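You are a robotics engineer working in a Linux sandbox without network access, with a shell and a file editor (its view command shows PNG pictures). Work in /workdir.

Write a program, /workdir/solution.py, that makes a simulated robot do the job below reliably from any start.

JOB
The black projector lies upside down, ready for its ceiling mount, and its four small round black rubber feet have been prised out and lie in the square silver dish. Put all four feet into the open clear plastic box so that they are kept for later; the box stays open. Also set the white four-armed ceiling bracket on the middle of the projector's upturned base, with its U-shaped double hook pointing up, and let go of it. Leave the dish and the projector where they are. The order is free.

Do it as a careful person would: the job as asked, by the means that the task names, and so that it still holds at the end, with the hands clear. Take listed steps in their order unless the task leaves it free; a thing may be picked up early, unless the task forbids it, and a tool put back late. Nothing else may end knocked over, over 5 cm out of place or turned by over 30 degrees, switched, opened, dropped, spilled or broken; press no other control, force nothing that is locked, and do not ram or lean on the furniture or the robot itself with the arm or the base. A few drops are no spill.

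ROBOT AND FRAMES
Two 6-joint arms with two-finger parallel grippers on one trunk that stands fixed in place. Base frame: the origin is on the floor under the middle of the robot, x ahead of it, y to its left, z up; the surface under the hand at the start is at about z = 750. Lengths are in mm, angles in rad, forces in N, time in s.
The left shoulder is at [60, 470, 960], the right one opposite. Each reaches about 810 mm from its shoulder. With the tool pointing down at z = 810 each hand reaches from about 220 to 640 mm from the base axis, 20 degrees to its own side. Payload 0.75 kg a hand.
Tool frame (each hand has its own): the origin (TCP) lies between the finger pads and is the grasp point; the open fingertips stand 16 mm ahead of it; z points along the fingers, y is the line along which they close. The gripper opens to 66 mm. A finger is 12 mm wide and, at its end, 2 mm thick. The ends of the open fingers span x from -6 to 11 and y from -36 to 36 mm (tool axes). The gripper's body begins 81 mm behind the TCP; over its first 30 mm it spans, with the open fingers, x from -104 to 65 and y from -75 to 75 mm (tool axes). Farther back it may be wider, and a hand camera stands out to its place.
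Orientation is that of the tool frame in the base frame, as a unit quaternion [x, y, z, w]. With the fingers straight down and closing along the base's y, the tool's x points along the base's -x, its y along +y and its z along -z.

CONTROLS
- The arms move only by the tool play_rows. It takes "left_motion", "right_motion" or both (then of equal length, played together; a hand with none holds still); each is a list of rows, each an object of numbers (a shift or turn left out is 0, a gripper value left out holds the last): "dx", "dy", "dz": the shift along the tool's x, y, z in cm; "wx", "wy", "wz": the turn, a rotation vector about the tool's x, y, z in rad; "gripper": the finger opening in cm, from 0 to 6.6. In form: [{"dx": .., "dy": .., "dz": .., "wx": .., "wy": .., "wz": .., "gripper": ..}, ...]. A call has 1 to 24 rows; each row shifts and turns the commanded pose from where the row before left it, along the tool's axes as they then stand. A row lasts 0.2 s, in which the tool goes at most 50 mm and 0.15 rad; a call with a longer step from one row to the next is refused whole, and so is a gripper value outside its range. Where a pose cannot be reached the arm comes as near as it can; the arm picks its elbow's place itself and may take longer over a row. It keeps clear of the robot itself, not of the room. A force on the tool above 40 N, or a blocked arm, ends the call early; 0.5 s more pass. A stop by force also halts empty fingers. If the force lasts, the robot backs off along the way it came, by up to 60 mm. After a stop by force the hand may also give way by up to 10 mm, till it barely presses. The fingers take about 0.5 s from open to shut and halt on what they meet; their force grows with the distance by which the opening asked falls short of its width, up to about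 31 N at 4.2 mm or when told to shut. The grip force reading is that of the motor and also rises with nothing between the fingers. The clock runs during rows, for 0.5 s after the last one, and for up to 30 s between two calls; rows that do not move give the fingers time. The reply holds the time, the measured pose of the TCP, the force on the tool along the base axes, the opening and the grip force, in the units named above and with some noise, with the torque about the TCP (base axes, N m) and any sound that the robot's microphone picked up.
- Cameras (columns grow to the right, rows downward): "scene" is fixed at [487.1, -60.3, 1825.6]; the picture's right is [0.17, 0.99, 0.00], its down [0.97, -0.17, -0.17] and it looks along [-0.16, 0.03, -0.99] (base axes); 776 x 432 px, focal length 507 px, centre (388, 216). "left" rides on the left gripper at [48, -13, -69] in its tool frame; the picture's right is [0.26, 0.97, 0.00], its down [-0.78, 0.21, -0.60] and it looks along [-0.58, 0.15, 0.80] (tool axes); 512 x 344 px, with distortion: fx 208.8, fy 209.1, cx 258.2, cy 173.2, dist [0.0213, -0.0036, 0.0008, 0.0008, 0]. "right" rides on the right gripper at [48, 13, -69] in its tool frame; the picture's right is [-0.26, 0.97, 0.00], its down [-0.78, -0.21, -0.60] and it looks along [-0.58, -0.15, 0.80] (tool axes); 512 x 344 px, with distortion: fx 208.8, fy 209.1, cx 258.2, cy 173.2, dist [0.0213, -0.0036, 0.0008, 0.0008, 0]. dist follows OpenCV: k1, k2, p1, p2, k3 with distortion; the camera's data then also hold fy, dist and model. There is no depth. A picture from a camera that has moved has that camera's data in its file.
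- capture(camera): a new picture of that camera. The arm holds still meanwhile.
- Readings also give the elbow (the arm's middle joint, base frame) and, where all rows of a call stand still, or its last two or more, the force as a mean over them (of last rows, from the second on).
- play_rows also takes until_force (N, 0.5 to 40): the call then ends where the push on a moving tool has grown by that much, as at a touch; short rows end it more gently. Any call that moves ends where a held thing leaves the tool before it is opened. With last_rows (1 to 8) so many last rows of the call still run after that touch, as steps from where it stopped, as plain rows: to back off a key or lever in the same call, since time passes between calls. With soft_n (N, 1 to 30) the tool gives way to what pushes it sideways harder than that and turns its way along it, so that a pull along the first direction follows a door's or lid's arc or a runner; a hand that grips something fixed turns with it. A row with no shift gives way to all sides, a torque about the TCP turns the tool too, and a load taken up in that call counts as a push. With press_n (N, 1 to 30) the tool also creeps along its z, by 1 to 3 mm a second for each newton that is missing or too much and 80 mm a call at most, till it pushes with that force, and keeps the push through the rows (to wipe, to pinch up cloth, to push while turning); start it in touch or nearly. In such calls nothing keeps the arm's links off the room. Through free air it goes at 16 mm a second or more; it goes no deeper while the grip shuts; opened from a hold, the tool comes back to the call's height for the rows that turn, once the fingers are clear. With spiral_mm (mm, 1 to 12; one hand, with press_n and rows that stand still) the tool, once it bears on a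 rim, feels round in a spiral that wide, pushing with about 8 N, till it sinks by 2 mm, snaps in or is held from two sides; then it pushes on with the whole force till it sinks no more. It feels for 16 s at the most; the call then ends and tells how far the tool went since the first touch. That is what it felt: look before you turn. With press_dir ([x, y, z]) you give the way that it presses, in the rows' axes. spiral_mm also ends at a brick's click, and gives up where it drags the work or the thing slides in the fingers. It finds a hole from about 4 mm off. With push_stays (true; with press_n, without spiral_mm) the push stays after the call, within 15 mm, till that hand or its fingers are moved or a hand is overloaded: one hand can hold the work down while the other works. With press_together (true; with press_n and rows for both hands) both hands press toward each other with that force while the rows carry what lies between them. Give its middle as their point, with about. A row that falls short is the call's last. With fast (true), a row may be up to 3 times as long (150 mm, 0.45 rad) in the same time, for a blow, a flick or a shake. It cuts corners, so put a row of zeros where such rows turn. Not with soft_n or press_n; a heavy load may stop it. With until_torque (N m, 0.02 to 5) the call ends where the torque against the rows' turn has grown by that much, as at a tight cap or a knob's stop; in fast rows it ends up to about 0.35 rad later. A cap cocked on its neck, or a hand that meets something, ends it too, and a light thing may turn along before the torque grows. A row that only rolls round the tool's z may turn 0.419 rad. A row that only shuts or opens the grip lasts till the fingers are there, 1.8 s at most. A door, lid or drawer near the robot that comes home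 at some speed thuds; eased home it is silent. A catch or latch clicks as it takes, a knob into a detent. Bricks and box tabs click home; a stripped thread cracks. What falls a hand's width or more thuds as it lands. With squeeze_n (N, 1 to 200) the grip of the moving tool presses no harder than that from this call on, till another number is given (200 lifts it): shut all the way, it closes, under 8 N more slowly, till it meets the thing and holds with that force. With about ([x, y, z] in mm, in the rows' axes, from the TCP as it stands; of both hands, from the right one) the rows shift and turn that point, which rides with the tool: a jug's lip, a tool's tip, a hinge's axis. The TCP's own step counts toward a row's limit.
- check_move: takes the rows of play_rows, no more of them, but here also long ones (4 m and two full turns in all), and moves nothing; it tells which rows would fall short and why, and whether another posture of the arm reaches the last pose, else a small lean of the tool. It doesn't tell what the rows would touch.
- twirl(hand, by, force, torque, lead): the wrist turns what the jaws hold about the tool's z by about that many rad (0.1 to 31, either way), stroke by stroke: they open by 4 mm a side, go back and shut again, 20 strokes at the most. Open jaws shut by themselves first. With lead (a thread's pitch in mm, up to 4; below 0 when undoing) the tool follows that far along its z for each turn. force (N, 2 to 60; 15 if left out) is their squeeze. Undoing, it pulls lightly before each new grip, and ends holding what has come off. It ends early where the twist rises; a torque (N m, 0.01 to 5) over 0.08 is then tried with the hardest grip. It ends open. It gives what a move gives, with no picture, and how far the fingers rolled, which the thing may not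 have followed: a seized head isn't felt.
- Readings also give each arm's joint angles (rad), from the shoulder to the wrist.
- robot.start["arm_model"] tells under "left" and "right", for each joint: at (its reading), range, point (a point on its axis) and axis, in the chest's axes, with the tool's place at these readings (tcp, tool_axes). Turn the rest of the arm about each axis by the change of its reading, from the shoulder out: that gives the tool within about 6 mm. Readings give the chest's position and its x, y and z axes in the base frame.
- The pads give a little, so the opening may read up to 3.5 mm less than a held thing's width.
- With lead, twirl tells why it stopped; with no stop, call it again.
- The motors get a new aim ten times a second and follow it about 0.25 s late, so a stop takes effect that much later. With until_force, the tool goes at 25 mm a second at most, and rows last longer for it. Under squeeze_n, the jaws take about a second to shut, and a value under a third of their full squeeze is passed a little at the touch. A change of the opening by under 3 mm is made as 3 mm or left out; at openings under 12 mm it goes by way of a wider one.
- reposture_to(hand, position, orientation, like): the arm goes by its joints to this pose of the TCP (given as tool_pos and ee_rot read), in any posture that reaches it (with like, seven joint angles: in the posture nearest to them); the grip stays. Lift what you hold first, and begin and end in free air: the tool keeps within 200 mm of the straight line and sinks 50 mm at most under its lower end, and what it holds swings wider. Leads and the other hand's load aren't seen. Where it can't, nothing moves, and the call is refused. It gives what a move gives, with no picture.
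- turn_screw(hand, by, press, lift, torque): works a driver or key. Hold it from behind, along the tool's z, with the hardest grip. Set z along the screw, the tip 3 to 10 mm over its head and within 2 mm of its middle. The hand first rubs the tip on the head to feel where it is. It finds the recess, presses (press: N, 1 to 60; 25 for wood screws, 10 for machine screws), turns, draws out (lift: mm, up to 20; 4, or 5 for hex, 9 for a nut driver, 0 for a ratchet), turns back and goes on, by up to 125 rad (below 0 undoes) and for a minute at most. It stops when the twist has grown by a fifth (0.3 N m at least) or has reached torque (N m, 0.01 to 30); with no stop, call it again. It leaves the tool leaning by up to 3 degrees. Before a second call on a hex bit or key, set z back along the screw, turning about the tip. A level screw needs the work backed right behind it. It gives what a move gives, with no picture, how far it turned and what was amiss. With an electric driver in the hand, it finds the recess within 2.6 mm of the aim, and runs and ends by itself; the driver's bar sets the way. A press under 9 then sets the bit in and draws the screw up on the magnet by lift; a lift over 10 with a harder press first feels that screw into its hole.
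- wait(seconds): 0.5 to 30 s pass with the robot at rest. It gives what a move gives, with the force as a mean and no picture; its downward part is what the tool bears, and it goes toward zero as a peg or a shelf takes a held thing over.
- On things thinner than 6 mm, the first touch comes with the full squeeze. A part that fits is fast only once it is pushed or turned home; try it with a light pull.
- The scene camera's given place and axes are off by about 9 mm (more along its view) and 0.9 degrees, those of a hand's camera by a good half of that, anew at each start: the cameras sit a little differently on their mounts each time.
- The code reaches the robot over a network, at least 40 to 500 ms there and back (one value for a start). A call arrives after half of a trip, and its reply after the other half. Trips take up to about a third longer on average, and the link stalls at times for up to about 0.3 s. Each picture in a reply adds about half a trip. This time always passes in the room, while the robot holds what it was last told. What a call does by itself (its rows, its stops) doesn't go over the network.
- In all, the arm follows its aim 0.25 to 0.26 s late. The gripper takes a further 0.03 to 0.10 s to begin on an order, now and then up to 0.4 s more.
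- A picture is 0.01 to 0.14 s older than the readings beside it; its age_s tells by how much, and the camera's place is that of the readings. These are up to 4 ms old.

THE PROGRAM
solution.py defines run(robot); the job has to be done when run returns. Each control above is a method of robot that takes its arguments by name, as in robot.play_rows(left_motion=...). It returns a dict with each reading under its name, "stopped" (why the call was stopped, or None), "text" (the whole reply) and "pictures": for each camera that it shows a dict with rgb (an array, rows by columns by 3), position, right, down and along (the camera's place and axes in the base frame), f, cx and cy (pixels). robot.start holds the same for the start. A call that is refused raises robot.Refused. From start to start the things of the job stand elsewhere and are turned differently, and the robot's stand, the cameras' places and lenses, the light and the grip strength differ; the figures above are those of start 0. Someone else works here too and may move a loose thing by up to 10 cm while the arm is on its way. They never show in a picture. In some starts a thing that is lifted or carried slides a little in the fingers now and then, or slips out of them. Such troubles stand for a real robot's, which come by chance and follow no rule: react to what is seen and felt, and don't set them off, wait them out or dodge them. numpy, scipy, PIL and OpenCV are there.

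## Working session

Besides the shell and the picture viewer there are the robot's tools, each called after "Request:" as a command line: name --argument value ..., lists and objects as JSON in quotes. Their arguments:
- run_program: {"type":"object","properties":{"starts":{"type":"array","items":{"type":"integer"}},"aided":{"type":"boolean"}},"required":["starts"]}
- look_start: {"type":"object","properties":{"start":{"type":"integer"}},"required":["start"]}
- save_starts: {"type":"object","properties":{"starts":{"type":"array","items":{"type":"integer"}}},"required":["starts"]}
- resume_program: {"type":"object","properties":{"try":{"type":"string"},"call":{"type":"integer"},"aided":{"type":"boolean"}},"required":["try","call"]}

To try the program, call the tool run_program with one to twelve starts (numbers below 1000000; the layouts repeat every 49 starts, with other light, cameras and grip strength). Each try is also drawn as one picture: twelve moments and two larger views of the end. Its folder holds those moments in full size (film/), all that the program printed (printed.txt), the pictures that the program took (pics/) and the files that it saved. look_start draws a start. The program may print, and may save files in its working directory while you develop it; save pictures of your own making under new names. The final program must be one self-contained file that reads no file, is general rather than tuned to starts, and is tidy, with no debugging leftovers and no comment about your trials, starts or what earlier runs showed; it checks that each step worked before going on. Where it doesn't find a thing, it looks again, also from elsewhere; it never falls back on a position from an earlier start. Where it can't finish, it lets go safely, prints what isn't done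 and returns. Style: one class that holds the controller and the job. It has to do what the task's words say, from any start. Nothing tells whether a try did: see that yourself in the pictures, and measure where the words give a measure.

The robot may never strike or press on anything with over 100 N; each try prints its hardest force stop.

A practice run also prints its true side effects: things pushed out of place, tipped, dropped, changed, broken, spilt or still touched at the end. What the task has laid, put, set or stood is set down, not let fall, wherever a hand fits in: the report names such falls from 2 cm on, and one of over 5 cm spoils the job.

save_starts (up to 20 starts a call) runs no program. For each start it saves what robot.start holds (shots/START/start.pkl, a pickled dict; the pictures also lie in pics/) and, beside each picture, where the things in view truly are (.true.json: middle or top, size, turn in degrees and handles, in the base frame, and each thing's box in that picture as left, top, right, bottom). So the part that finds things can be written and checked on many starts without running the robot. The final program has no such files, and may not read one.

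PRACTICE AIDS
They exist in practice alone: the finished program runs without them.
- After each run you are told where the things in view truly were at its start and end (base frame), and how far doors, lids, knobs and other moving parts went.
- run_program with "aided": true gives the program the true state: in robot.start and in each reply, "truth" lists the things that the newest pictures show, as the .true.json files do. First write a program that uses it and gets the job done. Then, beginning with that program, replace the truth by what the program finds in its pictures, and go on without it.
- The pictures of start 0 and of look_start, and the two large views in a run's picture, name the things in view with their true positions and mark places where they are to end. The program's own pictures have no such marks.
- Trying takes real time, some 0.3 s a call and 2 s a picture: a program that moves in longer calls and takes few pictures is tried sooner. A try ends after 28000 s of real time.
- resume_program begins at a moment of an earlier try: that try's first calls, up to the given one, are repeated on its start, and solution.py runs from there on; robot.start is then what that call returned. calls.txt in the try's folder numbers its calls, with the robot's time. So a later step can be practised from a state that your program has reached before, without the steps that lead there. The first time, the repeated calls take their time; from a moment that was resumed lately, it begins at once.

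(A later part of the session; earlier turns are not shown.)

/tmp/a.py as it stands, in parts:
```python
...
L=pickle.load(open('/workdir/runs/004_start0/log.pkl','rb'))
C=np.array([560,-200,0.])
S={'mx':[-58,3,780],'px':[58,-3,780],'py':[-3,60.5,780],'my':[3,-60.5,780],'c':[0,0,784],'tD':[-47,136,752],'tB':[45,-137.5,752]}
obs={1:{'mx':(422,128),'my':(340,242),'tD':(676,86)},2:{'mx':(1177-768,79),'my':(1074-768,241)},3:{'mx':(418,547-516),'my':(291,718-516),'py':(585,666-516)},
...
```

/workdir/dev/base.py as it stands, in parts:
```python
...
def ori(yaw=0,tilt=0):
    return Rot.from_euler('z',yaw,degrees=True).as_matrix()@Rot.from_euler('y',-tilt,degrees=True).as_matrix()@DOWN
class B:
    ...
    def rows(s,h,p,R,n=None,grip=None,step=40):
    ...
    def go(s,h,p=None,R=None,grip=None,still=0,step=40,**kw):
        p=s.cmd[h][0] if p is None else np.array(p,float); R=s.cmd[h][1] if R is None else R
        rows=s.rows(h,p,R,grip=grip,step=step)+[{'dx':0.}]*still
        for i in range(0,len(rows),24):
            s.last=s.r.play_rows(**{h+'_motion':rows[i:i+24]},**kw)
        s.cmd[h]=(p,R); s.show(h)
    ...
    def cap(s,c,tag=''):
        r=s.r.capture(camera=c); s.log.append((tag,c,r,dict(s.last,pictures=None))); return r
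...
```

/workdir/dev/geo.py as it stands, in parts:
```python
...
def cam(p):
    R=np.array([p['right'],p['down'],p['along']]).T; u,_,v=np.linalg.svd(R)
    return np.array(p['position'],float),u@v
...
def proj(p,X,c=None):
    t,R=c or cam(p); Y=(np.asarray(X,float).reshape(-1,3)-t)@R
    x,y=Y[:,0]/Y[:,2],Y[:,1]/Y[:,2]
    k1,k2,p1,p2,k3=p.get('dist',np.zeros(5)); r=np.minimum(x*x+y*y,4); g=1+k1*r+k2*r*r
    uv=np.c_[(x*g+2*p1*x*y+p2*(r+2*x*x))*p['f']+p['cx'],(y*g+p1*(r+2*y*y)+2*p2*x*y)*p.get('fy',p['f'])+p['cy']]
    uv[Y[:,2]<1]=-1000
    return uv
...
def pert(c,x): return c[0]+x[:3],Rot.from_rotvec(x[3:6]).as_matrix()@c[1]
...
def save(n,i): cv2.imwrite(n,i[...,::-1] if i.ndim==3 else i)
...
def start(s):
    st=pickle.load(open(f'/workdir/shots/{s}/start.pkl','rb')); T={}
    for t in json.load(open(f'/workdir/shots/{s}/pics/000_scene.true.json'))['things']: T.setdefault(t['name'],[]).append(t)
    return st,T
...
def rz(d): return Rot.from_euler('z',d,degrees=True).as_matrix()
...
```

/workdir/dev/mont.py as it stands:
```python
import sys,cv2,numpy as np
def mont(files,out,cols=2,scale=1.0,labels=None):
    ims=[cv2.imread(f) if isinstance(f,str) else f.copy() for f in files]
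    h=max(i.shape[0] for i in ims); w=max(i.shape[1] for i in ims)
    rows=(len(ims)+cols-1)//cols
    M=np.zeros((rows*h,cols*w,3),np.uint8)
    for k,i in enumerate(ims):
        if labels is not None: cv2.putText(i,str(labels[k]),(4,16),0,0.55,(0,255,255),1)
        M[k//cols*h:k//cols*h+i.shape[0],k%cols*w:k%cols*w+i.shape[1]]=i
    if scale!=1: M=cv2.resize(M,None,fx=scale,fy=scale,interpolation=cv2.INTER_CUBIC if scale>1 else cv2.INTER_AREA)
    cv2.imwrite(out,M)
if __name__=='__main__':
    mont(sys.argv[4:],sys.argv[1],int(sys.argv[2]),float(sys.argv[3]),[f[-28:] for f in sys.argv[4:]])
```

View /tmp/m.png

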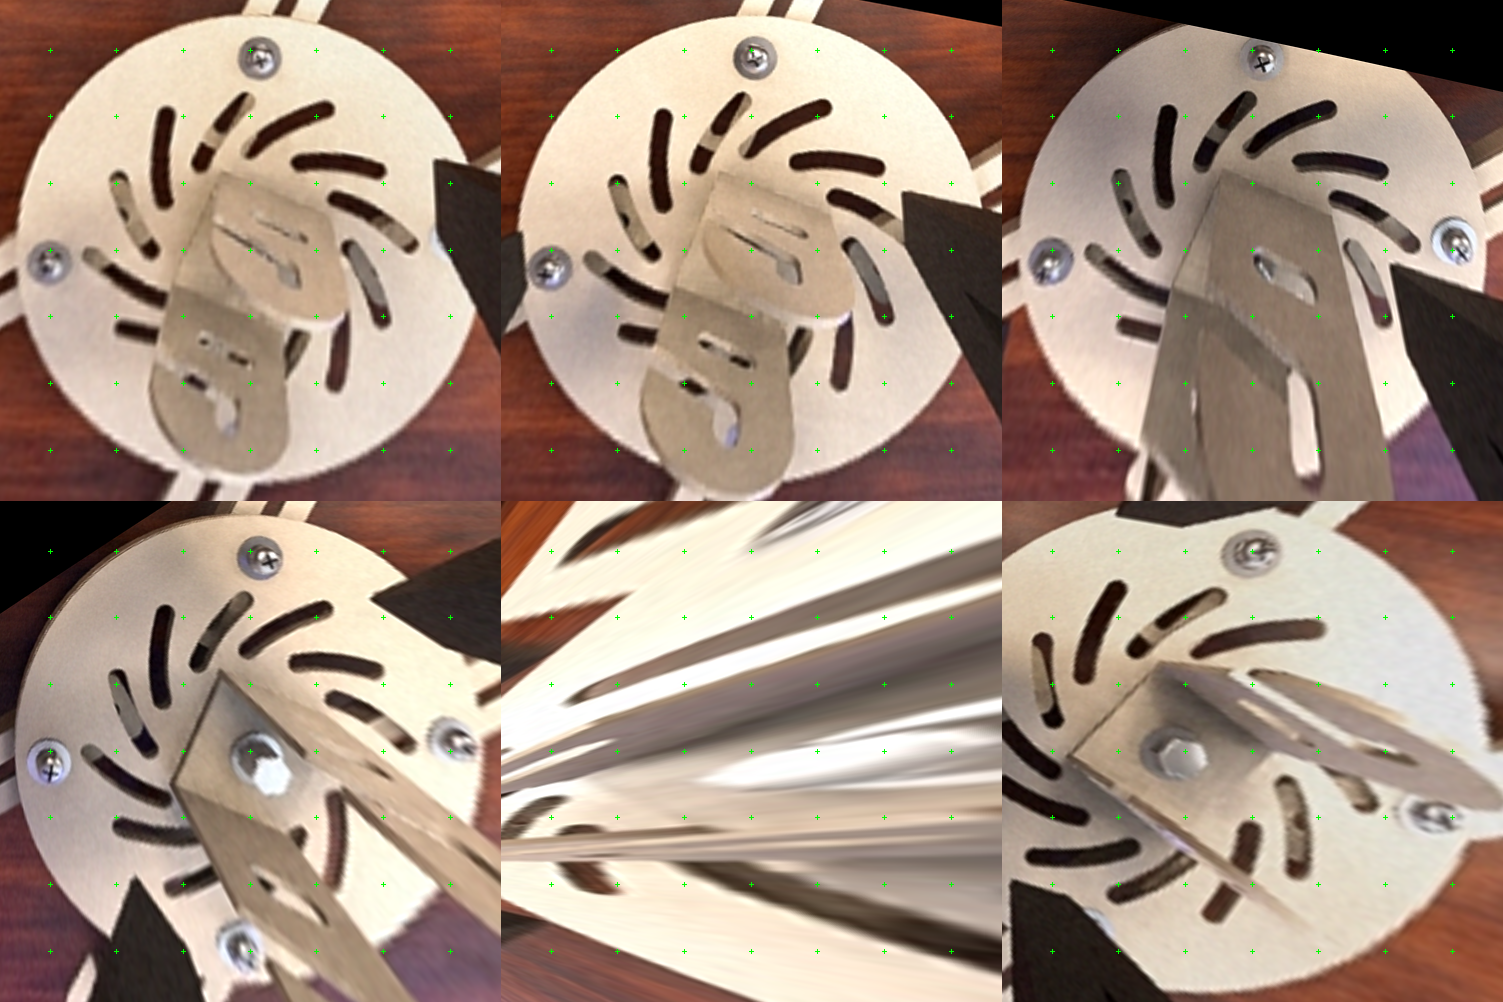

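```bash
cd /workdir; sed -i "s/'tB':\[45,-137.5,752\]/'tB':[122,-40,752]/" /tmp/a.py; sed -i "s/,780\]/,778]/g" /tmp/a.py; cat >> /tmp/a.py <<'E'
outs=[]
d=rz(68)[:,0]; nn=rz(68)[:,1]
for k,off in((1,18),(2,18),(3,18),(2,-16),(4,-16),(5,16),(6,16),(4,16)):
    p=L[k][2]['pictures']['right']; U,V=np.meshgrid(np.arange(-30,30,.16),np.arange(65,-5,-.16))
    W=C+[0,0,776]+U[...,None]*d+off*nn+V[...,None]*[0,0,1]
    uv=proj(p,W,cams[k]).astype(np.float32).reshape(U.shape+(2,)); im=cv2.remap(p['rgb'],uv[...,0],uv[...,1],cv2.INTER_CUBIC)
    for a in range(-20,21,10):
        for b in range(0,61,10): cv2.drawMarker(im,(int((a+30)/.16),int((65-b)/.16)),(0,255,0),0,5)
    outs.append(im)
save('/tmp/m2.png',np.vstack([np.hstack(outs[:4]),np.hstack(outs[4:])]))
E
python3 /tmp/a.py
cat > /tmp/b.py <<'E'
import sys; sys.path.insert(0,'/workdir/dev')
from geo import *
from base import ori
def sd(P,c,yaw,a,b,r):
    q=np.abs((P[...,:2]-c[:2])@rz(yaw)[:2,:2])-[a/2-r,b/2-r]
    return np.linalg.norm(np.maximum(q,0),axis=-1)+np.minimum(q.max(-1),0)-r
piv=np.array([[3,58],[60.5,3],[-3,-58],[-60.5,-3]]); tip=np.array([[40,122],[137.5,45],[-44,-134],[-136,-47]])
arm=np.vstack([piv+(tip-piv)*k for k in(.25,.5,.75,1)])
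hand=np.array([[x,y,z] for x,ys,z in[(65,[-30,30],-60),(65,[-30,30],-100),(35,[-75,0,75],-81),(-35,[-75,0,75],-81),(-104,[-25,25],-81),(15,[-65,65],-35),(-15,[-65,65],-35),(35,[-35,35],-200)] for y in ys],float)
for s in range(35):
    st,T=start(s); g=lambda n:(np.array(T[n][0]['centre']),T[n][0]['yaw'])
    pc,py=g('projector'); dc,dy=g('screw dish'); bc,by=g('food box')
    def sp(P): return np.minimum(sd(P,pc+rz(py)@[5,0,0],py,304,276,30),sd(P,pc+rz(py)@[82,-140,0],py,92,42,3))
    X,Y=np.meshgrid(np.arange(300,660,10.),np.arange(-200,150,10.)); C=np.c_[X.ravel(),Y.ravel()]
    res=[]
    for tl,straddle in((30,0),(40,0),(50,0),(30,1),(45,1)):
      best=(-99,)
      for rot in range(-50,130,10):
        A=C[:,None]+arm@rz(-90+rot)[:2,:2].T
        m=np.minimum.reduce([sp(A).min(1)-12,sp(C)-71,sd(A,bc,by,162,90,24).min(1)-12,sd(C,bc,by,162,90,24)-71,A[...,0].min(1)-(dc[0]-100)-12,dc[0]+400-A[...,0].max(1)-12])
        m=np.minimum(m,sd(A[:,8:],dc,dy,90,90,13).min(1)-12) if straddle else np.minimum.reduce([m,sd(A,dc,dy,90,90,13).min(1)-12,sd(C,dc,dy,90,90,13)-71])
        def okk(sh,yaw,t):
            R=ori(yaw,t); P=np.c_[C,np.full(len(C),812)]; H=P[:,None]+hand@R.T
            return np.where(np.linalg.norm(P-200*R[:,2]-sh,axis=1)>592,-99,np.maximum(sp(H),H[...,2]-858).min(1))
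        m=np.minimum.reduce([m,okk([60,470,960],-112+rot,tl),np.maximum(okk([60,-470,960],68+rot,25),okk([60,-470,960],68+rot,40))])
        k=m.argmax()
        if m[k]>best[0]: best=(int(m[k]),*C[k].astype(int).tolist(),rot)
      res.append(best)
    print(s,res)
E
python3 /tmp/b.py
```

```text
(array([ 6.49, -9.42, -8.26]), array([-2.88,  0.54,  3.23])) [ 0.12  0.38 -0.68  0.49 -0.22  0.01]
(array([ 6.24, -9.54, -7.4 ]), array([-2.46,  1.03,  3.12])) [ 0.11  0.2  -0.27  0.65]
(array([10.55, -8.9 , -5.73]), array([-3.27, -0.16,  2.93])) [-0.19 -1.11 -0.96  1.78 -0.95  0.14]
(array([ 7.35,  1.84, -9.57]), array([-1.94,  0.24,  4.28])) [-0.24  0.24  1.11  0.07  0.39  0.42 -0.08  0.01]
(array([ 3.37,  6.99, -8.62]), array([-1.66,  0.5 ,  3.34])) [ 0.57  0.21  1.27  2.44  0.67  0.25  0.07 -0.17]
(array([ 6.71,  0.28, -8.37]), array([-2.21,  0.9 ,  2.6 ])) [-0.08 -0.24 -0.06  0.57  0.53  0.79 -0.03  0.03]
0 [(2, 450, -20, 20), (19, 520, -80, 50), (20, 540, -70, 40), (18, 400, -60, 0), (19, 520, -80, 50)]
1 [(8, 460, 10, 10), (17, 530, -50, 40), (33, 540, -70, 40), (36, 390, -70, 110), (38, 440, -90, 100)]
2 [(5, 490, -60, 40), (17, 530, -50, 40), (33, 540, -70, 40), (32, 400, -90, 100), (48, 420, -100, 100)]
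3 [(14, 500, 30, 0), (17, 520, -50, 30), (32, 550, -40, 30), (16, 470, 20, -10), (29, 540, -40, 30)]
4 [(7, 510, -20, 40), (22, 520, -50, 30), (32, 530, -60, 30), (8, 440, -50, 80), (24, 520, -60, 30)]
5 [(11, 500, -20, 20), (19, 520, -80, 50), (24, 550, -40, 30), (15, 420, -60, 0), (20, 530, -20, 20)]
6 [(45, 520, 30, 10), (49, 500, 20, 0), (50, 540, 30, 10), (50, 460, 10, -10), (50, 500, 20, 0)]
7 [(-2, 460, -90, 50), (-3, 460, -110, 40), (-2, 460, -130, 30), (12, 370, -60, -20), (13, 380, -90, -10)]
8 [(5, 490, -60, 40), (17, 530, -50, 40), (33, 540, -70, 40), (32, 400, -90, 100), (49, 440, -120, 90)]
9 [(35, 500, -50, 40), (43, 500, -70, 40), (50, 450, -100, 100), (42, 360, -60, 120), (49, 430, -100, 100)]
10 [(25, 460, -80, 80), (31, 410, -140, 50), (37, 550, -40, 30), (37, 410, -50, 100), (37, 410, -50, 100)]
11 [(-7, 490, -60, 40), (0, 520, -60, 40), (2, 530, -60, 40), (7, 430, -60, 40), (7, 430, -60, 40)]
12 [(5, 490, -60, 40), (1, 470, -80, 30), (2, 490, -90, 30), (7, 380, -60, 40), (7, 380, -60, 40)]
13 [(-7, 500, 10, 20), (0, 520, -60, 40), (8, 440, -170, 50), (12, 440, -80, 90), (16, 420, -80, 110)]
14 [(-7, 490, -60, 40), (0, 520, -60, 40), (8, 440, -170, 50), (12, 440, -80, 90), (30, 460, -110, 90)]
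15 [(5, 500, -10, 40), (15, 530, -30, 30), (31, 550, -40, 30), (11, 390, 30, 0), (23, 540, -40, 30)]
16 [(21, 520, 30, 20), (26, 520, 10, 10), (33, 540, -70, 40), (33, 350, -30, -40), (31, 430, -10, -10)]
17 [(5, 490, -60, 40), (1, 520, -60, 40), (3, 510, -80, 30), (6, 380, -50, 40), (2, 530, -60, 40)]
18 [(22, 460, -90, 70), (27, 430, -120, 60), (27, 430, -120, 60), (27, 420, -100, 70), (33, 420, -120, 60)]
19 [(7, 510, -20, 40), (15, 530, -30, 30), (23, 540, -30, 30), (7, 510, -20, 40), (23, 540, -30, 30)]
20 [(5, 490, -60, 40), (13, 520, -60, 40), (27, 490, -120, 80), (16, 370, -70, 110), (25, 460, -100, 90)]
21 [(9, 400, -120, 50), (24, 520, -50, 30), (32, 530, -60, 30), (12, 400, -70, 70), (25, 530, -50, 30)]
22 [(33, 500, -60, 50), (35, 510, -70, 40), (39, 500, -110, 40), (33, 500, -60, 50), (35, 500, -100, 40)]
23 [(13, 530, 20, 20), (18, 540, 10, 20), (33, 540, -70, 40), (40, 390, -60, 120), (44, 420, -80, 110)]
24 [(-5, 480, 30, 30), (0, 520, -60, 40), (2, 530, -60, 40), (9, 440, -70, 90), (16, 420, -80, 110)]
25 [(86, 510, 70, 0), (86, 510, 70, 0), (83, 510, 60, 0), (97, 490, 50, -10), (97, 490, 50, -10)]
26 [(53, 500, 60, -10), (53, 500, 60, -10), (54, 530, 60, 0), (61, 470, 50, -20), (61, 460, 50, -20)]
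27 [(6, 500, -10, 40), (15, 530, -30, 30), (23, 540, -30, 30), (7, 380, 0, 40), (23, 540, -30, 30)]
28 [(7, 510, -20, 40), (25, 520, -50, 30), (36, 540, -50, 30), (25, 360, -10, -40), (30, 530, -50, 30)]
29 [(5, 490, -60, 40), (8, 390, -170, 50), (32, 460, -150, 70), (32, 400, -90, 100), (43, 430, -120, 90)]
30 [(25, 460, -80, 80), (38, 470, -90, 80), (40, 500, -110, 70), (49, 440, -70, 90), (49, 440, -70, 90)]
31 [(0, 490, -30, 20), (-6, 500, -90, 50), (0, 520, -90, 50), (10, 450, -50, 10), (14, 440, -60, 0)]
32 [(38, 490, 50, -10), (41, 520, 50, 0), (41, 520, 50, 0), (44, 460, 40, -20), (44, 460, 40, -20)]
33 [(35, 500, -50, 40), (43, 500, -70, 40), (43, 500, -70, 40), (35, 500, -50, 40), (43, 500, -70, 40)]
34 [(49, 450, -30, 0), (53, 460, -30, 0), (55, 470, -30, 0), (57, 390, -10, 0), (58, 470, -30, 0)]
```

View /tmp/m2.png

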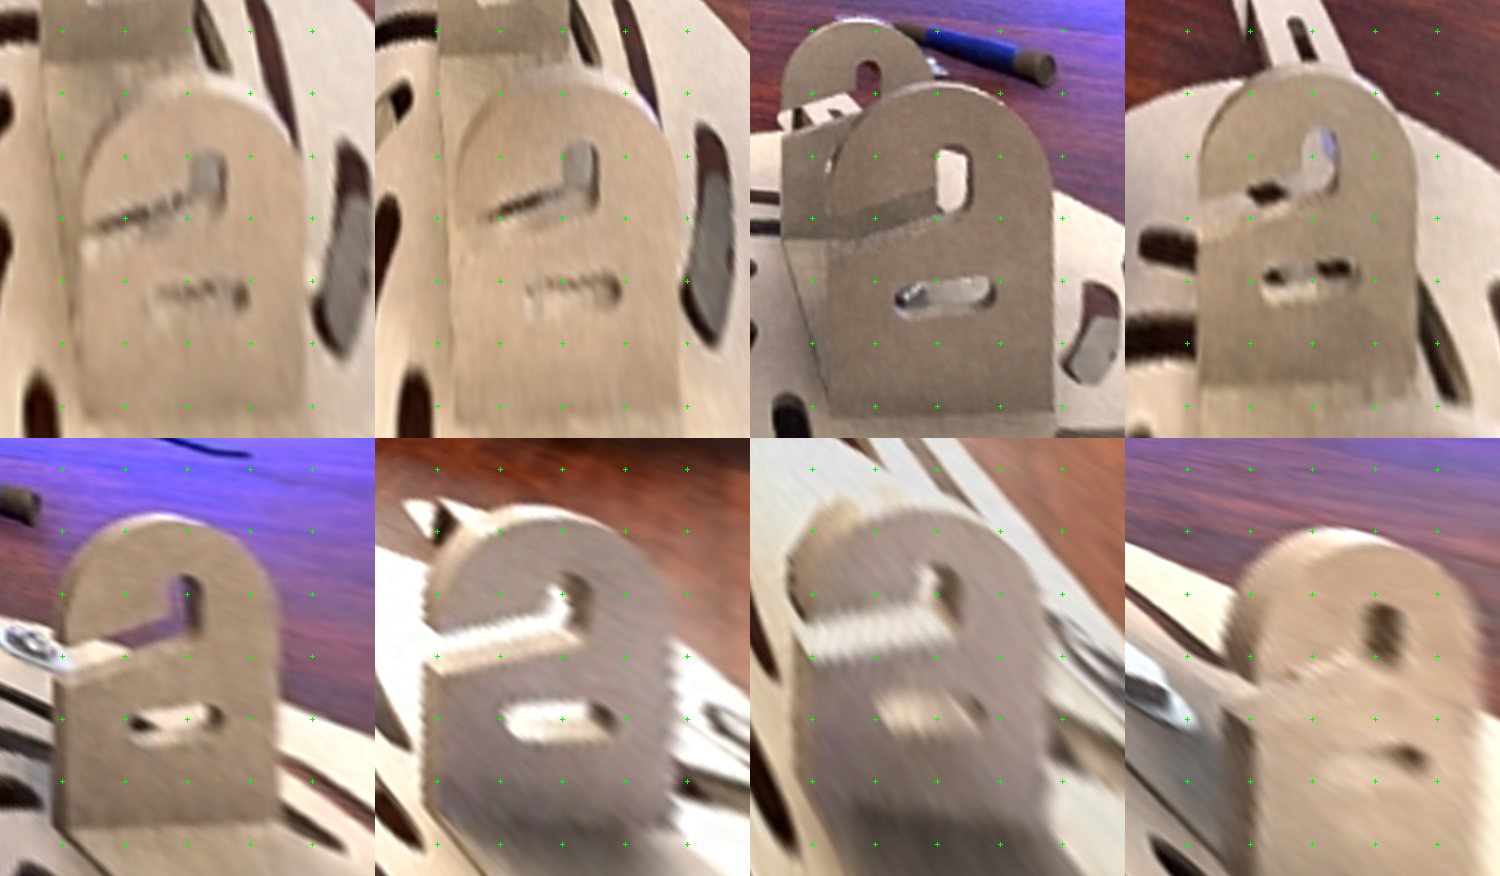

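```bash
cd /workdir; cat dev/base.py > solution.py; cat >> solution.py <<'E'
def run(robot):
    b=B(robot)
    T={}
    for t in robot.start['truth']: T.setdefault(t['name'],[]).append(t)
    br=np.array(T['ceiling bracket'][0]['centre'])
    def tr(r):
        for t in r['truth']:
            if t['name'] in('ceiling bracket','bracket yoke'): print('   ',{k:t.get(k) for k in('centre','yaw','tilt','now','axis') if k in t})
    try:
        b.go('left',[300,400,1050],ori(-60))
        R=ori(65,30); g=br+[-5,0,38]
        b.go('right',g-100*R[:,2],R); b.cap('right','br')
        b.go('right',g-40*R[:,2]); b.cap('right','br')
        b.go('right',g,step=15); tr(b.cap('right','br'))
        b.go('right',grip=0); tr(b.cap('right','br'))
        b.go('right',g+[0,0,120],step=15); tr(b.cap('right','br'))
        H=np.array([400,-30,1000.])
        b.go('right',H,ori(87,30),step=20); tr(b.cap('right','br'))
        b.last=robot.wait(seconds=20); print(b.last['right_mean force']); tr(b.cap('right','br'))
        b.go('left',H+[0,170,-40],ori(-90,60)); b.cap('left','side')
        b.go('left',H+[-170,100,-30],ori(-30,60)); b.cap('left','side')
        b.go('left',H+[-190,30,70],ori(0,55)); b.cap('left','side')
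        b.go('left',H+[-100,170,70],ori(-60,55))
        b.go('left',H+[0,150,40],ori(-90,65)); b.cap('left','side')
        for t in (65,55,45,35):
            r=robot.check_move(left_motion=b.rows('left',H+[0,20,-20],ori(-90,t),n=20)); print(t,r['text'])
        b.go('left',H+[0,250,80],ori(-90,65))
        b.go('right',g+[0,0,120],R,step=30); tr(b.cap('right','br'))
        b.go('right',g+[0,0,20],R,step=20); tr(b.cap('right','br'))
        for z in (10,0,-10): b.go('right',g+[0,0,z],R)
        b.go('right',grip=66); tr(b.cap('right','br'))
        b.go('right',g-100*R[:,2],R)
    finally: b.save()
E
```

```text
(no output)
```

Request:
run_program --starts '[0]' --aided true

```text
start 0: the program ran to its end; ended at 70 s after 39 calls; force stops 0; side effects: none; picture: runs/006_start0/film.png
truly, at the start (base frame, mm): rubber foot middle [312.0, -82.0, 756.0], turned -90.0 degrees; food box middle [388.0, -316.0, 780.0], turned 119.0 degrees; rubber foot middle [348.0, -82.0, 756.0], turned -90.0 degrees; rubber foot middle [348.0, -118.0, 756.0], turned -90.0 degrees; ceiling bracket middle [560.0, -200.0, 775.0], turned -90.0 degrees; projector middle [411.0, 249.0, 810.0], turned -21.0 degrees; screw dish middle [330.0, -100.0, 756.0], turned -90.0 degrees; tilt foot middle [391.0, 153.0, 857.0], turned -21.0 degrees; lens cap middle [431.0, 74.0, 822.0], turned -21.0 degrees; focus ring middle [435.0, 84.0, 822.0], turned to 20.0 degrees (shut 0.0, open 120.0); second bracket arm middle [544.0, -117.0, 767.0], slid to -0.0 (shut -48.0, open 22.0); first bracket arm middle [481.0, -185.0, 767.0], slid to 0.0 (shut -46.0, open 24.0); second arm pivot middle [557.0, -140.0, 774.0], turned to 0.0 degrees (shut -60.0, open 40.0);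 first arm pivot middle [502.0, -197.0, 774.0], turned to 0.0 degrees (shut -60.0, open 40.0); dust filter middle [289.0, 327.0, 817.0], turned -21.0 degrees; bracket yoke middle [560.0, -200.0, 792.0], turned to 0.0 degrees (shut 0.0, open 360.0)
truly, at the end (base frame, mm): food box middle [388.0, -316.0, 780.0], turned 119.0 degrees; ceiling bracket middle [557.0, -192.0, 775.0], turned -88.0 degrees; projector middle [411.0, 249.0, 810.0], turned -21.0 degrees; screw dish middle [330.0, -100.0, 756.0], turned -90.0 degrees; bracket yoke middle [557.0, -191.0, 792.0], turned to 0.2 degrees (shut 0.0, open 360.0); fourth arm pivot middle [562.0, -252.0, 774.0], turned to -0.5 degrees (shut -60.0, open 40.0); first arm pivot middle [498.0, -190.0, 774.0], turned to 0.6 degrees (shut -60.0, open 40.0); fourth bracket arm middle [575.0, -274.0, 767.0], slid to 0.0 (shut -48.0, open 22.0); first bracket arm middle [477.0, -180.0, 767.0], slid to -0.0 (shut -46.0, open 24.0); third arm pivot middle [615.0, -193.0, 774.0], turned to -0.6 degrees (shut -60.0, open 40.0); third bracket arm middle [625.0, -199.0, 767.0], slid to -0.0 (shut -34.0, open 36.0); second arm pivot middle [552.0, -131.0, 774.0], turned to 0.3 degrees (shut -60.0, open 40.0); focus ring middle [435.0, 84.0, 822.0], turned to 20.0 degrees (shut 0.0, open 120.0); lens cap middle [431.0, 74.0, 822.0], turned -21.0 degrees; second bracket arm middle [538.0, -110.0, 767.0], slid to -0.0 (shut -48.0, open 22.0); tilt foot middle [391.0, 153.0, 857.0], turned -21.0 degrees
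truly, parts that move: focus ring turns from 0 (shut) to 120 (open) degrees: 20 at the start, 20 to 20 on the way, 20 at the end; second bracket arm slides from -48 (shut) to 22 (open) mm: -0 at the start, -0 to -0 on the way, -0 at the end; first bracket arm slides from -46 (shut) to 24 (open) mm: 0 at the start, 0 to 0 on the way, -0 at the end; second arm pivot turns from -60 (shut) to 40 (open) degrees: 0 at the start, -0.2 to 0.3 on the way, 0.3 at the end; first arm pivot turns from -60 (shut) to 40 (open) degrees: 0 at the start, 0 to 0.6 on the way, 0.6 at the end; bracket yoke turns from 0 (shut) to 360 (open) degrees: 0 at the start, 0 to 0.6 on the way, 0.2 at the end; fourth arm pivot turns from -60 (shut) to 40 (open) degrees: -0 at the start, -0.5 to -0 on the way, -0.5 at the end; fourth bracket arm slides from -48 (shut) to 22 (open) mm: 0 at the start, 0 to 0 on the way, 0 at the end
99.0, 877.0], 'now': 0.6, 'axis': [0.03, 0.02, 1.0]}
right t 19.0 cmd [ 400.  -30. 1000.] err [  1.9  -1.9 -22.4] [-2.1  1.2  0.1] F [-5.6, -5.6, -11.6] g 37.8 30.8 None []
    {'centre': [402.0, -32.0, 936.0], 'yaw': -67.0, 'tilt': 1}
    {'centre': [402.0, -31.0, 953.0], 'now': 0.6, 'axis': [0.0, 0.03, 1.0]}
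[-2.21, -2.58, -8.34]
    {'centre': [402.0, -30.0, 942.0], 'yaw': -67.0, 'tilt': 1}
    {'centre': [402.0, -29.0, 959.0], 'now': 0.6, 'axis': [-0.01, 0.02, 1.0]}
left t 43.9 cmd [400. 140. 960.] err [-2.   4.6  5.4] [-0.3 -0.3  0.5] F [-9.9, 5.2, 0.6] g 65.9 0.1 None []
left t 46.9 cmd [230.  70. 970.] err [76.8 30.8 -5.1] [  1.2  -0.8 -27.9] F [20.7, -1.2, -4.6] g 65.9 0.0 None []
left t 48.6 cmd [ 210.    0. 1070.] err [  95.6  101.1 -104.6] [ -0.9  -5.  -58.3] F [21.9, 1.0, -5.3] g 65.9 0.1 None []
left t 52.2 cmd [ 300.  140. 1070.] err [168.9 -37.4 -91.7] [ -3.5  -4.6 -56. ] F [-17.4, 6.3, -0.2] g 65.9 0.1 None []
left t 53.9 cmd [ 400.  120. 1040.] err [ 91.3 -56.  -78.9] [  2.1  -4.8 -38.4] F [-0.5, 0.4, 0.4] g 65.9 0.2 None []
65 every row is in reach
55 every row is in reach
45 every row is in reach
35 every row is in reach
left t 57.3 cmd [ 400.  220. 1080.] err [  89.2 -154.6 -110.7] [  2.1  -5.3 -39.1] F [-6.1, 2.8, 3.4] g 65.9 0.0 None []
right t 59.9 cmd [ 555. -200.  933.] err [-5.4 -1.1 -7.8] [-0.7  0.9  0.4] F [-17.5, -6.9, -4.0] g 37.8 30.9 None []
    {'centre': [550.0, -197.0, 884.0], 'yaw': -89.0, 'tilt': 1}
    {'centre': [551.0, -197.0, 901.0], 'now': 0.6, 'axis': [-0.01, 0.01, 1.0]}
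right t 62.4 cmd [ 555. -200.  833.] err [0.6 1.1 0.8] [-0.3  0.2  0.7] F [3.2, 1.7, 1.9] g 37.8 31.0 None []
    {'centre': [555.0, -194.0, 792.0], 'yaw': -88.0, 'tilt': 1}
    {'centre': [555.0, -193.0, 809.0], 'now': 0.6, 'axis': [-0.02, -0.01, 1.0]}
right t 64.2 cmd [ 555. -200.  823.] err [0.3 0.9 0.3] [-0.2  0.1  0.5] F [3.1, 0.7, 3.0] g 37.8 30.7 None []
right t 65.3 cmd [ 555. -200.  813.] err [0.5 1.1 4.1] [ 0.1 -0.   0.1] F [4.8, 1.9, 4.9] g 37.8 31.3 None []
right t 66.4 cmd [ 555. -200.  803.] err [ 2.5  2.3 12.2] [ 0.8 -0.5 -0.4] F [-3.3, -1.4, 11.2] g 37.8 31.0 None []
right t 67.7 cmd [ 555. -200.  803.] err [0.8 0.3 4.2] [ 0.  -0.1  0.1] F [-3.9, -2.6, 4.1] g 65.6 0.0 None []
    {'centre': [557.0, -192.0, 775.0], 'yaw': -88.0, 'tilt': 0}
    {'centre': [557.0, -191.0, 792.0], 'now': 0.2, 'axis': [0.0, 0.0, 1.0]}
right t 69.9 cmd [ 533.9 -245.3  899.6] err [  1.4   2.3 -13.8] [-0.6  1.2  0.3] F [15.4, 6.8, -4.9] g 65.6 0.2 None []
```

```bash
cd /workdir; head -16 runs/006_start0/printed.txt; python3 -c "
import pickle
L=pickle.load(open('runs/006_start0/log.pkl','rb'))
for t,c,r,l in L:
    if t=='side': print(l['left_joint angles'], l['text'].split('chest axes')[1][60:], [k for k in l if not k.startswith(('left_','right_'))])
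"; python3 dev/mont.py /tmp/m.png 3 1 $(ls runs/006_start0/pics/*right.png | sed -n 2,6p) $(ls runs/006_start0/pics/*left.png | sed -n 2,5p)
```

```text
left t 2.8 cmd [ 300.  400. 1050.] err [ 3.2 -0.5 -0.8] [-0.9  0.3 -0.1] F [10.1, -3.7, 2.8] g 65.9 0.0 None []
right t 5.7 cmd [ 533.9 -245.3  899.6] err [-5.5  0.1  1.3] [-0.6  0.5  0.3] F [-14.0, -4.6, 2.2] g 65.9 0.1 None []
right t 7.6 cmd [ 546.5 -218.1  847.6] err [-3.3 -2.   3. ] [-0.5  0.4 -0. ] F [-15.3, -6.0, 2.9] g 65.9 0.1 None []
right t 9.8 cmd [ 555. -200.  813.] err [-2.1 -2.8  1.9] [-0.4  0.5 -0. ] F [-13.9, -6.7, 4.8] g 65.9 0.1 None []
    {'centre': [560.0, -200.0, 775.0], 'yaw': -90.0, 'tilt': 0}
    {'centre': [560.0, -200.0, 792.0], 'now': 0.0, 'axis': [0.0, 0.0, 1.0]}
right t 11.9 cmd [ 555. -200.  813.] err [-0.7 -1.5  2.5] [ 0.   0.2 -0.1] F [-5.2, -2.9, 5.7] g 37.8 30.9 None []
    {'centre': [553.0, -196.0, 775.0], 'yaw': -89.0, 'tilt': 0}
    {'centre': [554.0, -196.0, 792.0], 'now': 0.6, 'axis': [0.0, 0.0, 1.0]}
right t 15.0 cmd [ 555. -200.  933.] err [ -3.2  -2.8 -32.4] [-1.6  3.2  0.2] F [1.0, 0.0, -14.2] g 37.8 31.3 None []
    {'centre': [551.0, -200.0, 860.0], 'yaw': -89.0, 'tilt': 2}
    {'centre': [551.0, -199.0, 877.0], 'now': 0.6, 'axis': [0.03, 0.02, 1.0]}
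right t 19.0 cmd [ 400.  -30. 1000.] err [  1.9  -1.9 -22.4] [-2.1  1.2  0.1] F [-5.6, -5.6, -11.6] g 37.8 30.8 None []
    {'centre': [402.0, -32.0, 936.0], 'yaw': -67.0, 'tilt': 1}
    {'centre': [402.0, -31.0, 953.0], 'now': 0.6, 'axis': [0.0, 0.03, 1.0]}
[-2.21, -2.58, -8.34]
[0.426, 0.225, 0.0, 1.965, 1.33, 0.944, -2.0]  ['stopped', 'text', 't', "left joints allow a turn about the tool's z of", 'chest position', 'chest axes', 'truth', 'pictures']
[0.97, -0.047, 0.0, 2.335, 3.014, 0.19, -3.06]  ['stopped', 'text', 't', 'left hand out of reach, approached as far as the arm can', "left joints allow a turn about the tool's z of", 'chest position', 'chest axes', 'truth', 'pictures']
[0.972, -0.051, 0.0, 2.335, 3.012, 0.185, -3.061]  ['stopped', 'text', 't', 'left hand out of reach, approached as far as the arm can', "left joints allow a turn about the tool's z of", 'chest position', 'chest axes', 'truth', 'pictures']
[0.459, 1.19, 0.0, 0.246, 1.089, 1.791, -1.611]  ['stopped', 'text', 't', 'left hand out of reach, approached as far as the arm can', "left joints allow a turn about the tool's z of", 'chest position', 'chest axes', 'truth', 'pictures']
```

View /tmp/m.png

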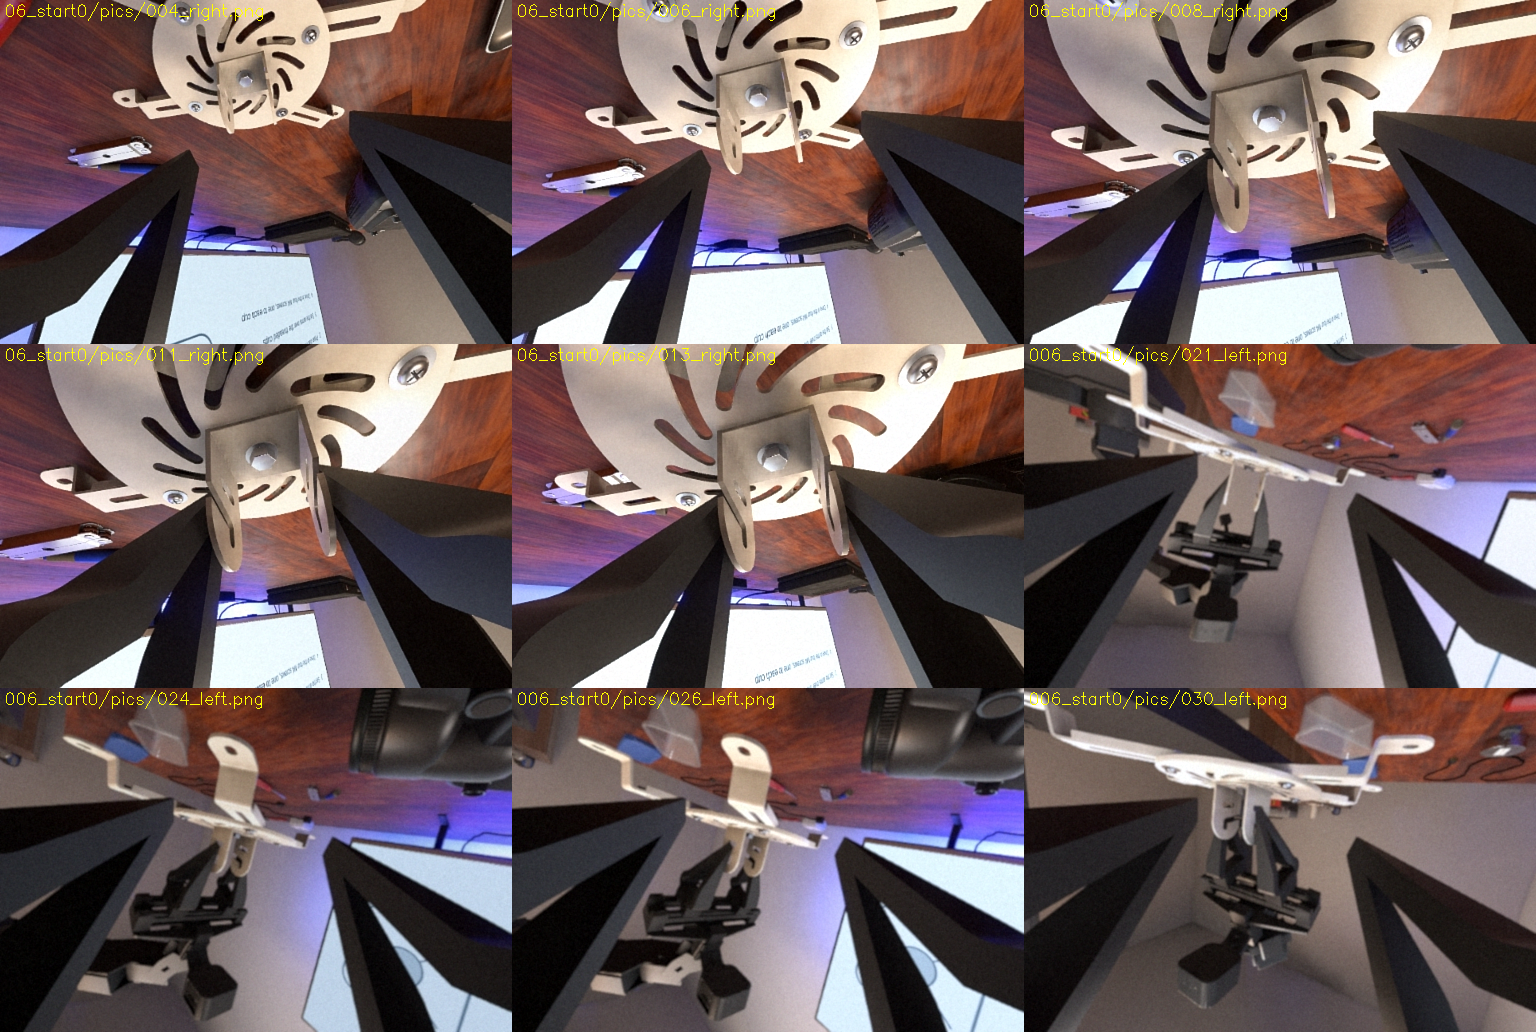

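```bash
cd /workdir; cat > /tmp/f.py <<'E'
import sys; sys.path.insert(0,'/workdir/dev')
from geo import *
from mont import mont
from scipy.ndimage import map_coordinates as mc
def nominal(h):
    s=1 if h=='right' else -1
    return cam(dict(position=[48,13*s,-69],right=[-.256*s,.9667,0],down=[-.776,-.2056*s,-.596],along=[-.5765,-.1527*s,.8027]))
def model(m,w):
    zt,xa,xb,sb,xf,yf,sf,sy,e=m; X=[];N=[];T=[]
    for s in(-1,1):
        for d in np.linspace(2,55,18):
            X.append([xa-sb*d,s*(w/2+e),zt-d]); T.append([-sb*s,0,-s])
            X.append([xf+sf*d,s*(w/2+e+yf+sy*d),zt-d]); T.append([-s*sf,-sy,s])
        for x in np.linspace(.2,.8,4): X.append([xa+(xb-xa)*x,s*(w/2+e),zt]); T.append([-s,0,0])
    return np.array(X),np.array(T,float)
def normals(p,X,T,c):
    u=proj(p,X,c); t=proj(p,X+.2*T,c)-u; n=np.c_[t[:,1],-t[:,0]]; return u,n/np.linalg.norm(n,axis=1)[:,None]
m=np.array([11,-5,5,.206,5,2,.2,.5,0])
D=[]
for s in range(35):
    st,T=start(s)
    for h in('left','right'): D.append((h,st['pictures'][h],st[h+'_grip_width'],len(D)))
for tag,h,r,l in pickle.load(open('/workdir/runs/004_start0/log.pkl','rb'))[7:12]: D.append((h,r['pictures'][h],l[h+'_grip_width'],1))
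for tag,h,r,l in pickle.load(open('/workdir/runs/005_start3/log.pkl','rb'))[14:20]: D.append((h,r['pictures'][h],l[h+'_grip_width'],7))
G=[cv2.GaussianBlur(np.log(p['rgb'].max(2)+30.),(0,0),.7) for h,p,w,k in D]
smp=lambda g,u:mc(g,[u[...,1],u[...,0]],order=1,mode='nearest')
xs=np.zeros((70,6))
for i in range(70):
    h,p,w,k=D[i]; c0=nominal(h); X,T=model(m,w); u,n=normals(p,X,T,c0)
    if i==0: sg=np.sign(n[0,0]); print(sg)
    g=np.arange(-12,12.1,1); O=np.array(np.meshgrid(g,g,g)).reshape(3,-1).T
    U=proj(p,X[None]-O[:,None],c0).reshape(len(O),-1,2); wt=np.where(np.abs(X[:,1])>w/2+8,0,1)
    sc=np.clip(smp(G[i],U+3*sg*n)-smp(G[i],U-3*sg*n),-.3,.4)@wt; xs[i,:3]=O[sc.argmax()]
pr=np.array([3,3,3,.005,.005,.005])
for win in(25,15,8,5,3,3):
    obs=[]
    for i,(h,p,w,k) in enumerate(D):
        X,T=model(m,w); u,n=normals(p,X,T,pert(nominal(h),xs[k])); n*=sg; s=np.arange(-win,win+.01,.25)
        f=lambda d:smp(G[i],u[:,None]+n[:,None]*(s[None,:,None]+d)); g=np.exp(f(1))-np.exp(f(-1)); ok=(g.max(1)>15)&(u>3).all(1)&(u<[508,340]).all(1)
        obs.append((u+n*s[g.argmax(1)][:,None],n*ok[:,None]))
    def res(i,m,x): h,p,w,k=D[i]; return ((proj(p,model(m,w)[0],pert(nominal(h),x))-obs[i][0])*obs[i][1]).sum(1)
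    for it in range(5):
        H=np.zeros((9+420,)*2); b=np.zeros(429); H[9:,9:]+=np.diag(np.tile(1/pr**2,70)); b[9:]-=(xs/pr**2).ravel(); H[:9,:9]+=np.eye(9)*1e-3; H[2,2]+=1e4;rr=[]
        for i,(h,p,w,k) in enumerate(D):
            r=res(i,m,xs[k]); J=np.array([res(i,m+1e-4*e,xs[k])-r for e in np.eye(9)]+[res(i,m,xs[k]+1e-4*e)-r for e in np.eye(6)]).T/1e-4
            W=1/(1+(r/(win/5))**2); ix=np.r_[0:9,9+6*k:15+6*k]; H[np.ix_(ix,ix)]+=J.T@(J*W[:,None]); b[ix]-=J.T@(W*r); rr.append(np.median(np.abs(r[r!=0])))
        d=np.linalg.solve(H,b); m=m+d[:9]; xs+=d[9:].reshape(70,6)
    print(win,np.round(m,4).tolist(),np.median(rr),np.max(rr))
print(xs[:,:3].std(0),np.degrees(xs[:,3:].std(0)),np.abs(xs[:,:3]).max(0),xs[1],xs[7],xs[::2].mean(0),xs[1::2].mean(0)); print(np.array(rr))
ims=[]
for i in(0,1,2,7,73,74):
    h,p,w,k=D[i]; im=(255*(p['rgb'][...,::-1]/255)**.6).astype(np.uint8).copy()
    for u in proj(p,model(m,w)[0],pert(nominal(h),xs[k])): cv2.circle(im,tuple(np.round(u).astype(int)),1,(0,255,0),-1)
    ims.append(im)
mont(ims,'/tmp/m.png',3)
E
time python3 /tmp/f.py
```

```text
-1.0
25 [25.708, -6.0477, 5.0005, 0.1439, 7.4299, -7.0153, 0.2402, 0.2759, 2.7583] 0.6675718973708878 2.7784967841551858
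15 [24.3306, -5.1584, 5.0003, 0.1603, 7.3196, -3.6885, 0.2332, 0.3223, 2.501] 0.52009923783553 2.3195326867425097
8 [23.8506, -5.1119, 5.0003, 0.1675, 7.2413, -3.1097, 0.2252, 0.3507, 2.59] 0.3762706860450631 1.945321958837126
5 [23.7359, -5.2075, 5.0003, 0.169, 7.2278, -3.2569, 0.2204, 0.3682, 2.6866] 0.36148484694928273 1.4302833774688692
3 [22.7749, -4.7893, 5.0003, 0.1714, 7.5052, -2.888, 0.2133, 0.3907, 2.4681] 0.3626723268870716 1.0839843216022371
3 [22.0058, -4.3715, 5.0003, 0.1733, 7.7933, -2.7236, 0.2123, 0.3928, 2.2355] 0.37321795038728006 0.8417133355242913
[4.26 3.8  5.19] [0.39 0.14 0.21] [11.81  9.43 17.49] [-2.61 -6.76  7.37 -0.01 -0.   -0.01] [-5.61 -2.21  1.35 -0.02 -0.   -0.01] [ 1.    1.34 -0.43  0.    0.   -0.  ] [-1.   -0.64  0.43 -0.01 -0.    0.  ]
[0.46 0.27 0.32 0.46 0.37 0.36 0.31 0.33 0.84 0.35 0.35 0.31 0.52 0.3  0.27 0.19 0.24 0.33 0.44 0.44 0.4  0.31 0.37 0.38 0.35 0.23 0.26 0.26 0.23 0.44 0.67 0.42 0.51
 0.29 0.44 0.4  0.3  0.41 0.41 0.23 0.58 0.38 0.4  0.27 0.37 0.21 0.55 0.49 0.48 0.37 0.32 0.35 0.51 0.48 0.66 0.27 0.31 0.37 0.42 0.45 0.33 0.46 0.6  0.28 0.43 0.28
 0.25 0.22 0.39 0.32 0.25 0.18 0.2  0.51 0.56 0.43 0.42 0.75 0.59 0.8  0.61]
real	0m17.465s
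user	0m25.858s
sys	0m0.436s
```

View /tmp/m.png

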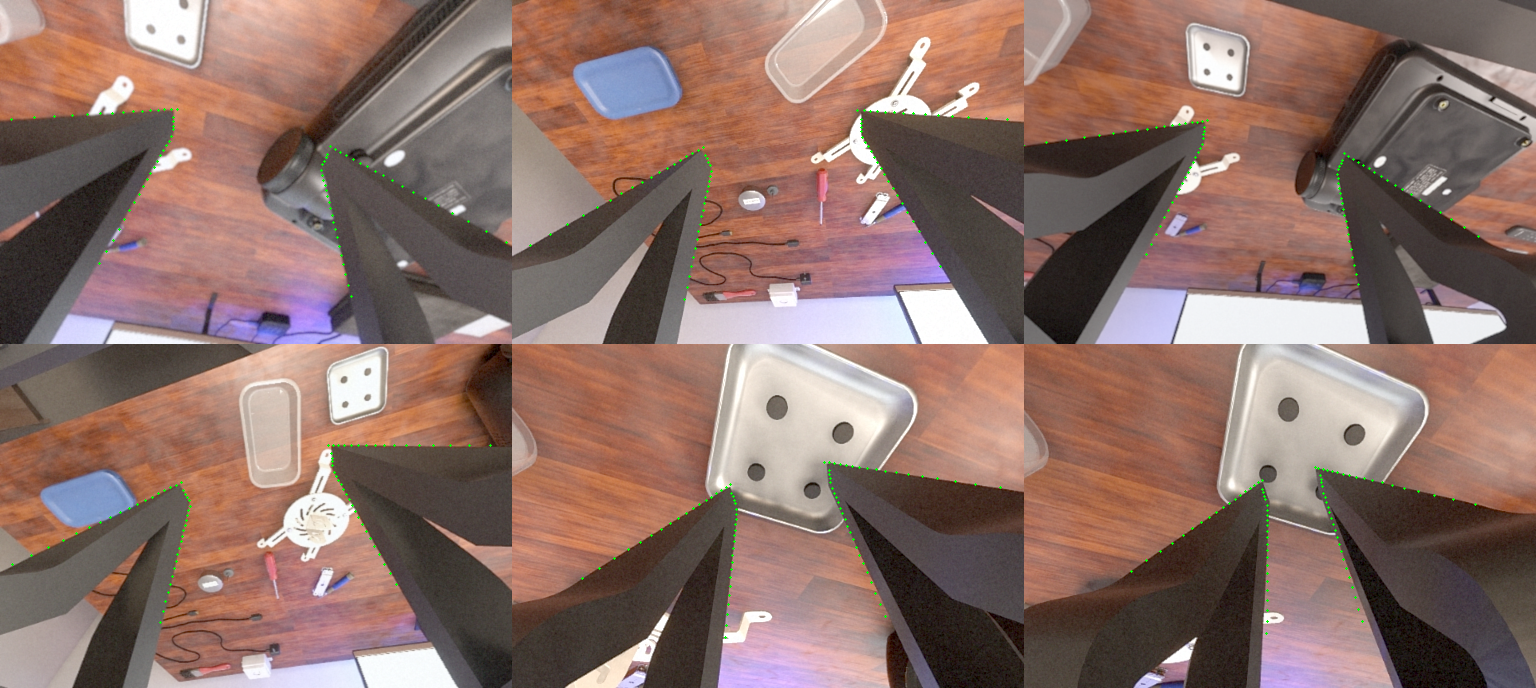

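```bash
cd /workdir; cat dev/base.py > solution.py; cat >> solution.py <<'E'
def run(robot):
    b=B(robot); b.show=lambda h:[print(k,b.cmd[h][0]) for k in b.last if 'reach' in k]
    T={}
    for t in robot.start['truth']: T.setdefault(t['name'],[]).append(t)
    br,di,pr,bx=[np.array(T[n][0]['centre']) for n in('ceiling bracket','screw dish','projector','food box')]
    def view(h,c,yaw,tilt,dist,tag,grip=None):
        R=ori(yaw,tilt); b.go(h,c-R@[-.5*dist,0,dist],R,grip=grip); b.cap(h,tag)
    try:
        b.go('left',[250,600,1080],ori(20)); b.go('right',[250,-600,1080],ori(-20)); b.cap('scene','park')
        h='right'
        b.go(h,[420,-420,950],ori(10,-10))
        for g in(66,44,24,12): b.go(h,grip=g); b.cap(h,'fing')
        view(h,bx,30,0,90,'box',10); view(h,bx,-40,0,75,'box')
        b.go(h,di+[0,-40,140])
        view(h,di,55,0,110,'dish',66); view(h,di,-10,0,100,'dish'); view(h,di,120,0,100,'dish')
        view(h,br,20,10,110,'br');view(h,br,68,10,110,'br');view(h,br,68,40,120,'br');view(h,br,30,45,130,'br'); view(h,br,68,25,90,'br')
        b.go(h,[400,-300,1050],ori(30)); b.go('right',[250,-600,1080],ori(-20))
        h='left'
        view(h,pr+[0,0,56],-30,0,200,'pr'); view(h,pr+[0,0,56],-50,30,130,'pr')
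        b.go(h,[380,60,1000],ori(-50,-10))
        for g in(12,24,44,66): b.go(h,grip=g); b.cap(h,'fing')
        view(h,di,-60,0,170,'dish'); view(h,di,-110,0,170,'dish')
        view(h,br,-50,20,220,'br'); view(h,br,-70,25,220,'br'); view(h,br,-50,35,250,'br')
    finally: b.save()
E
```

```text
(no output)
```

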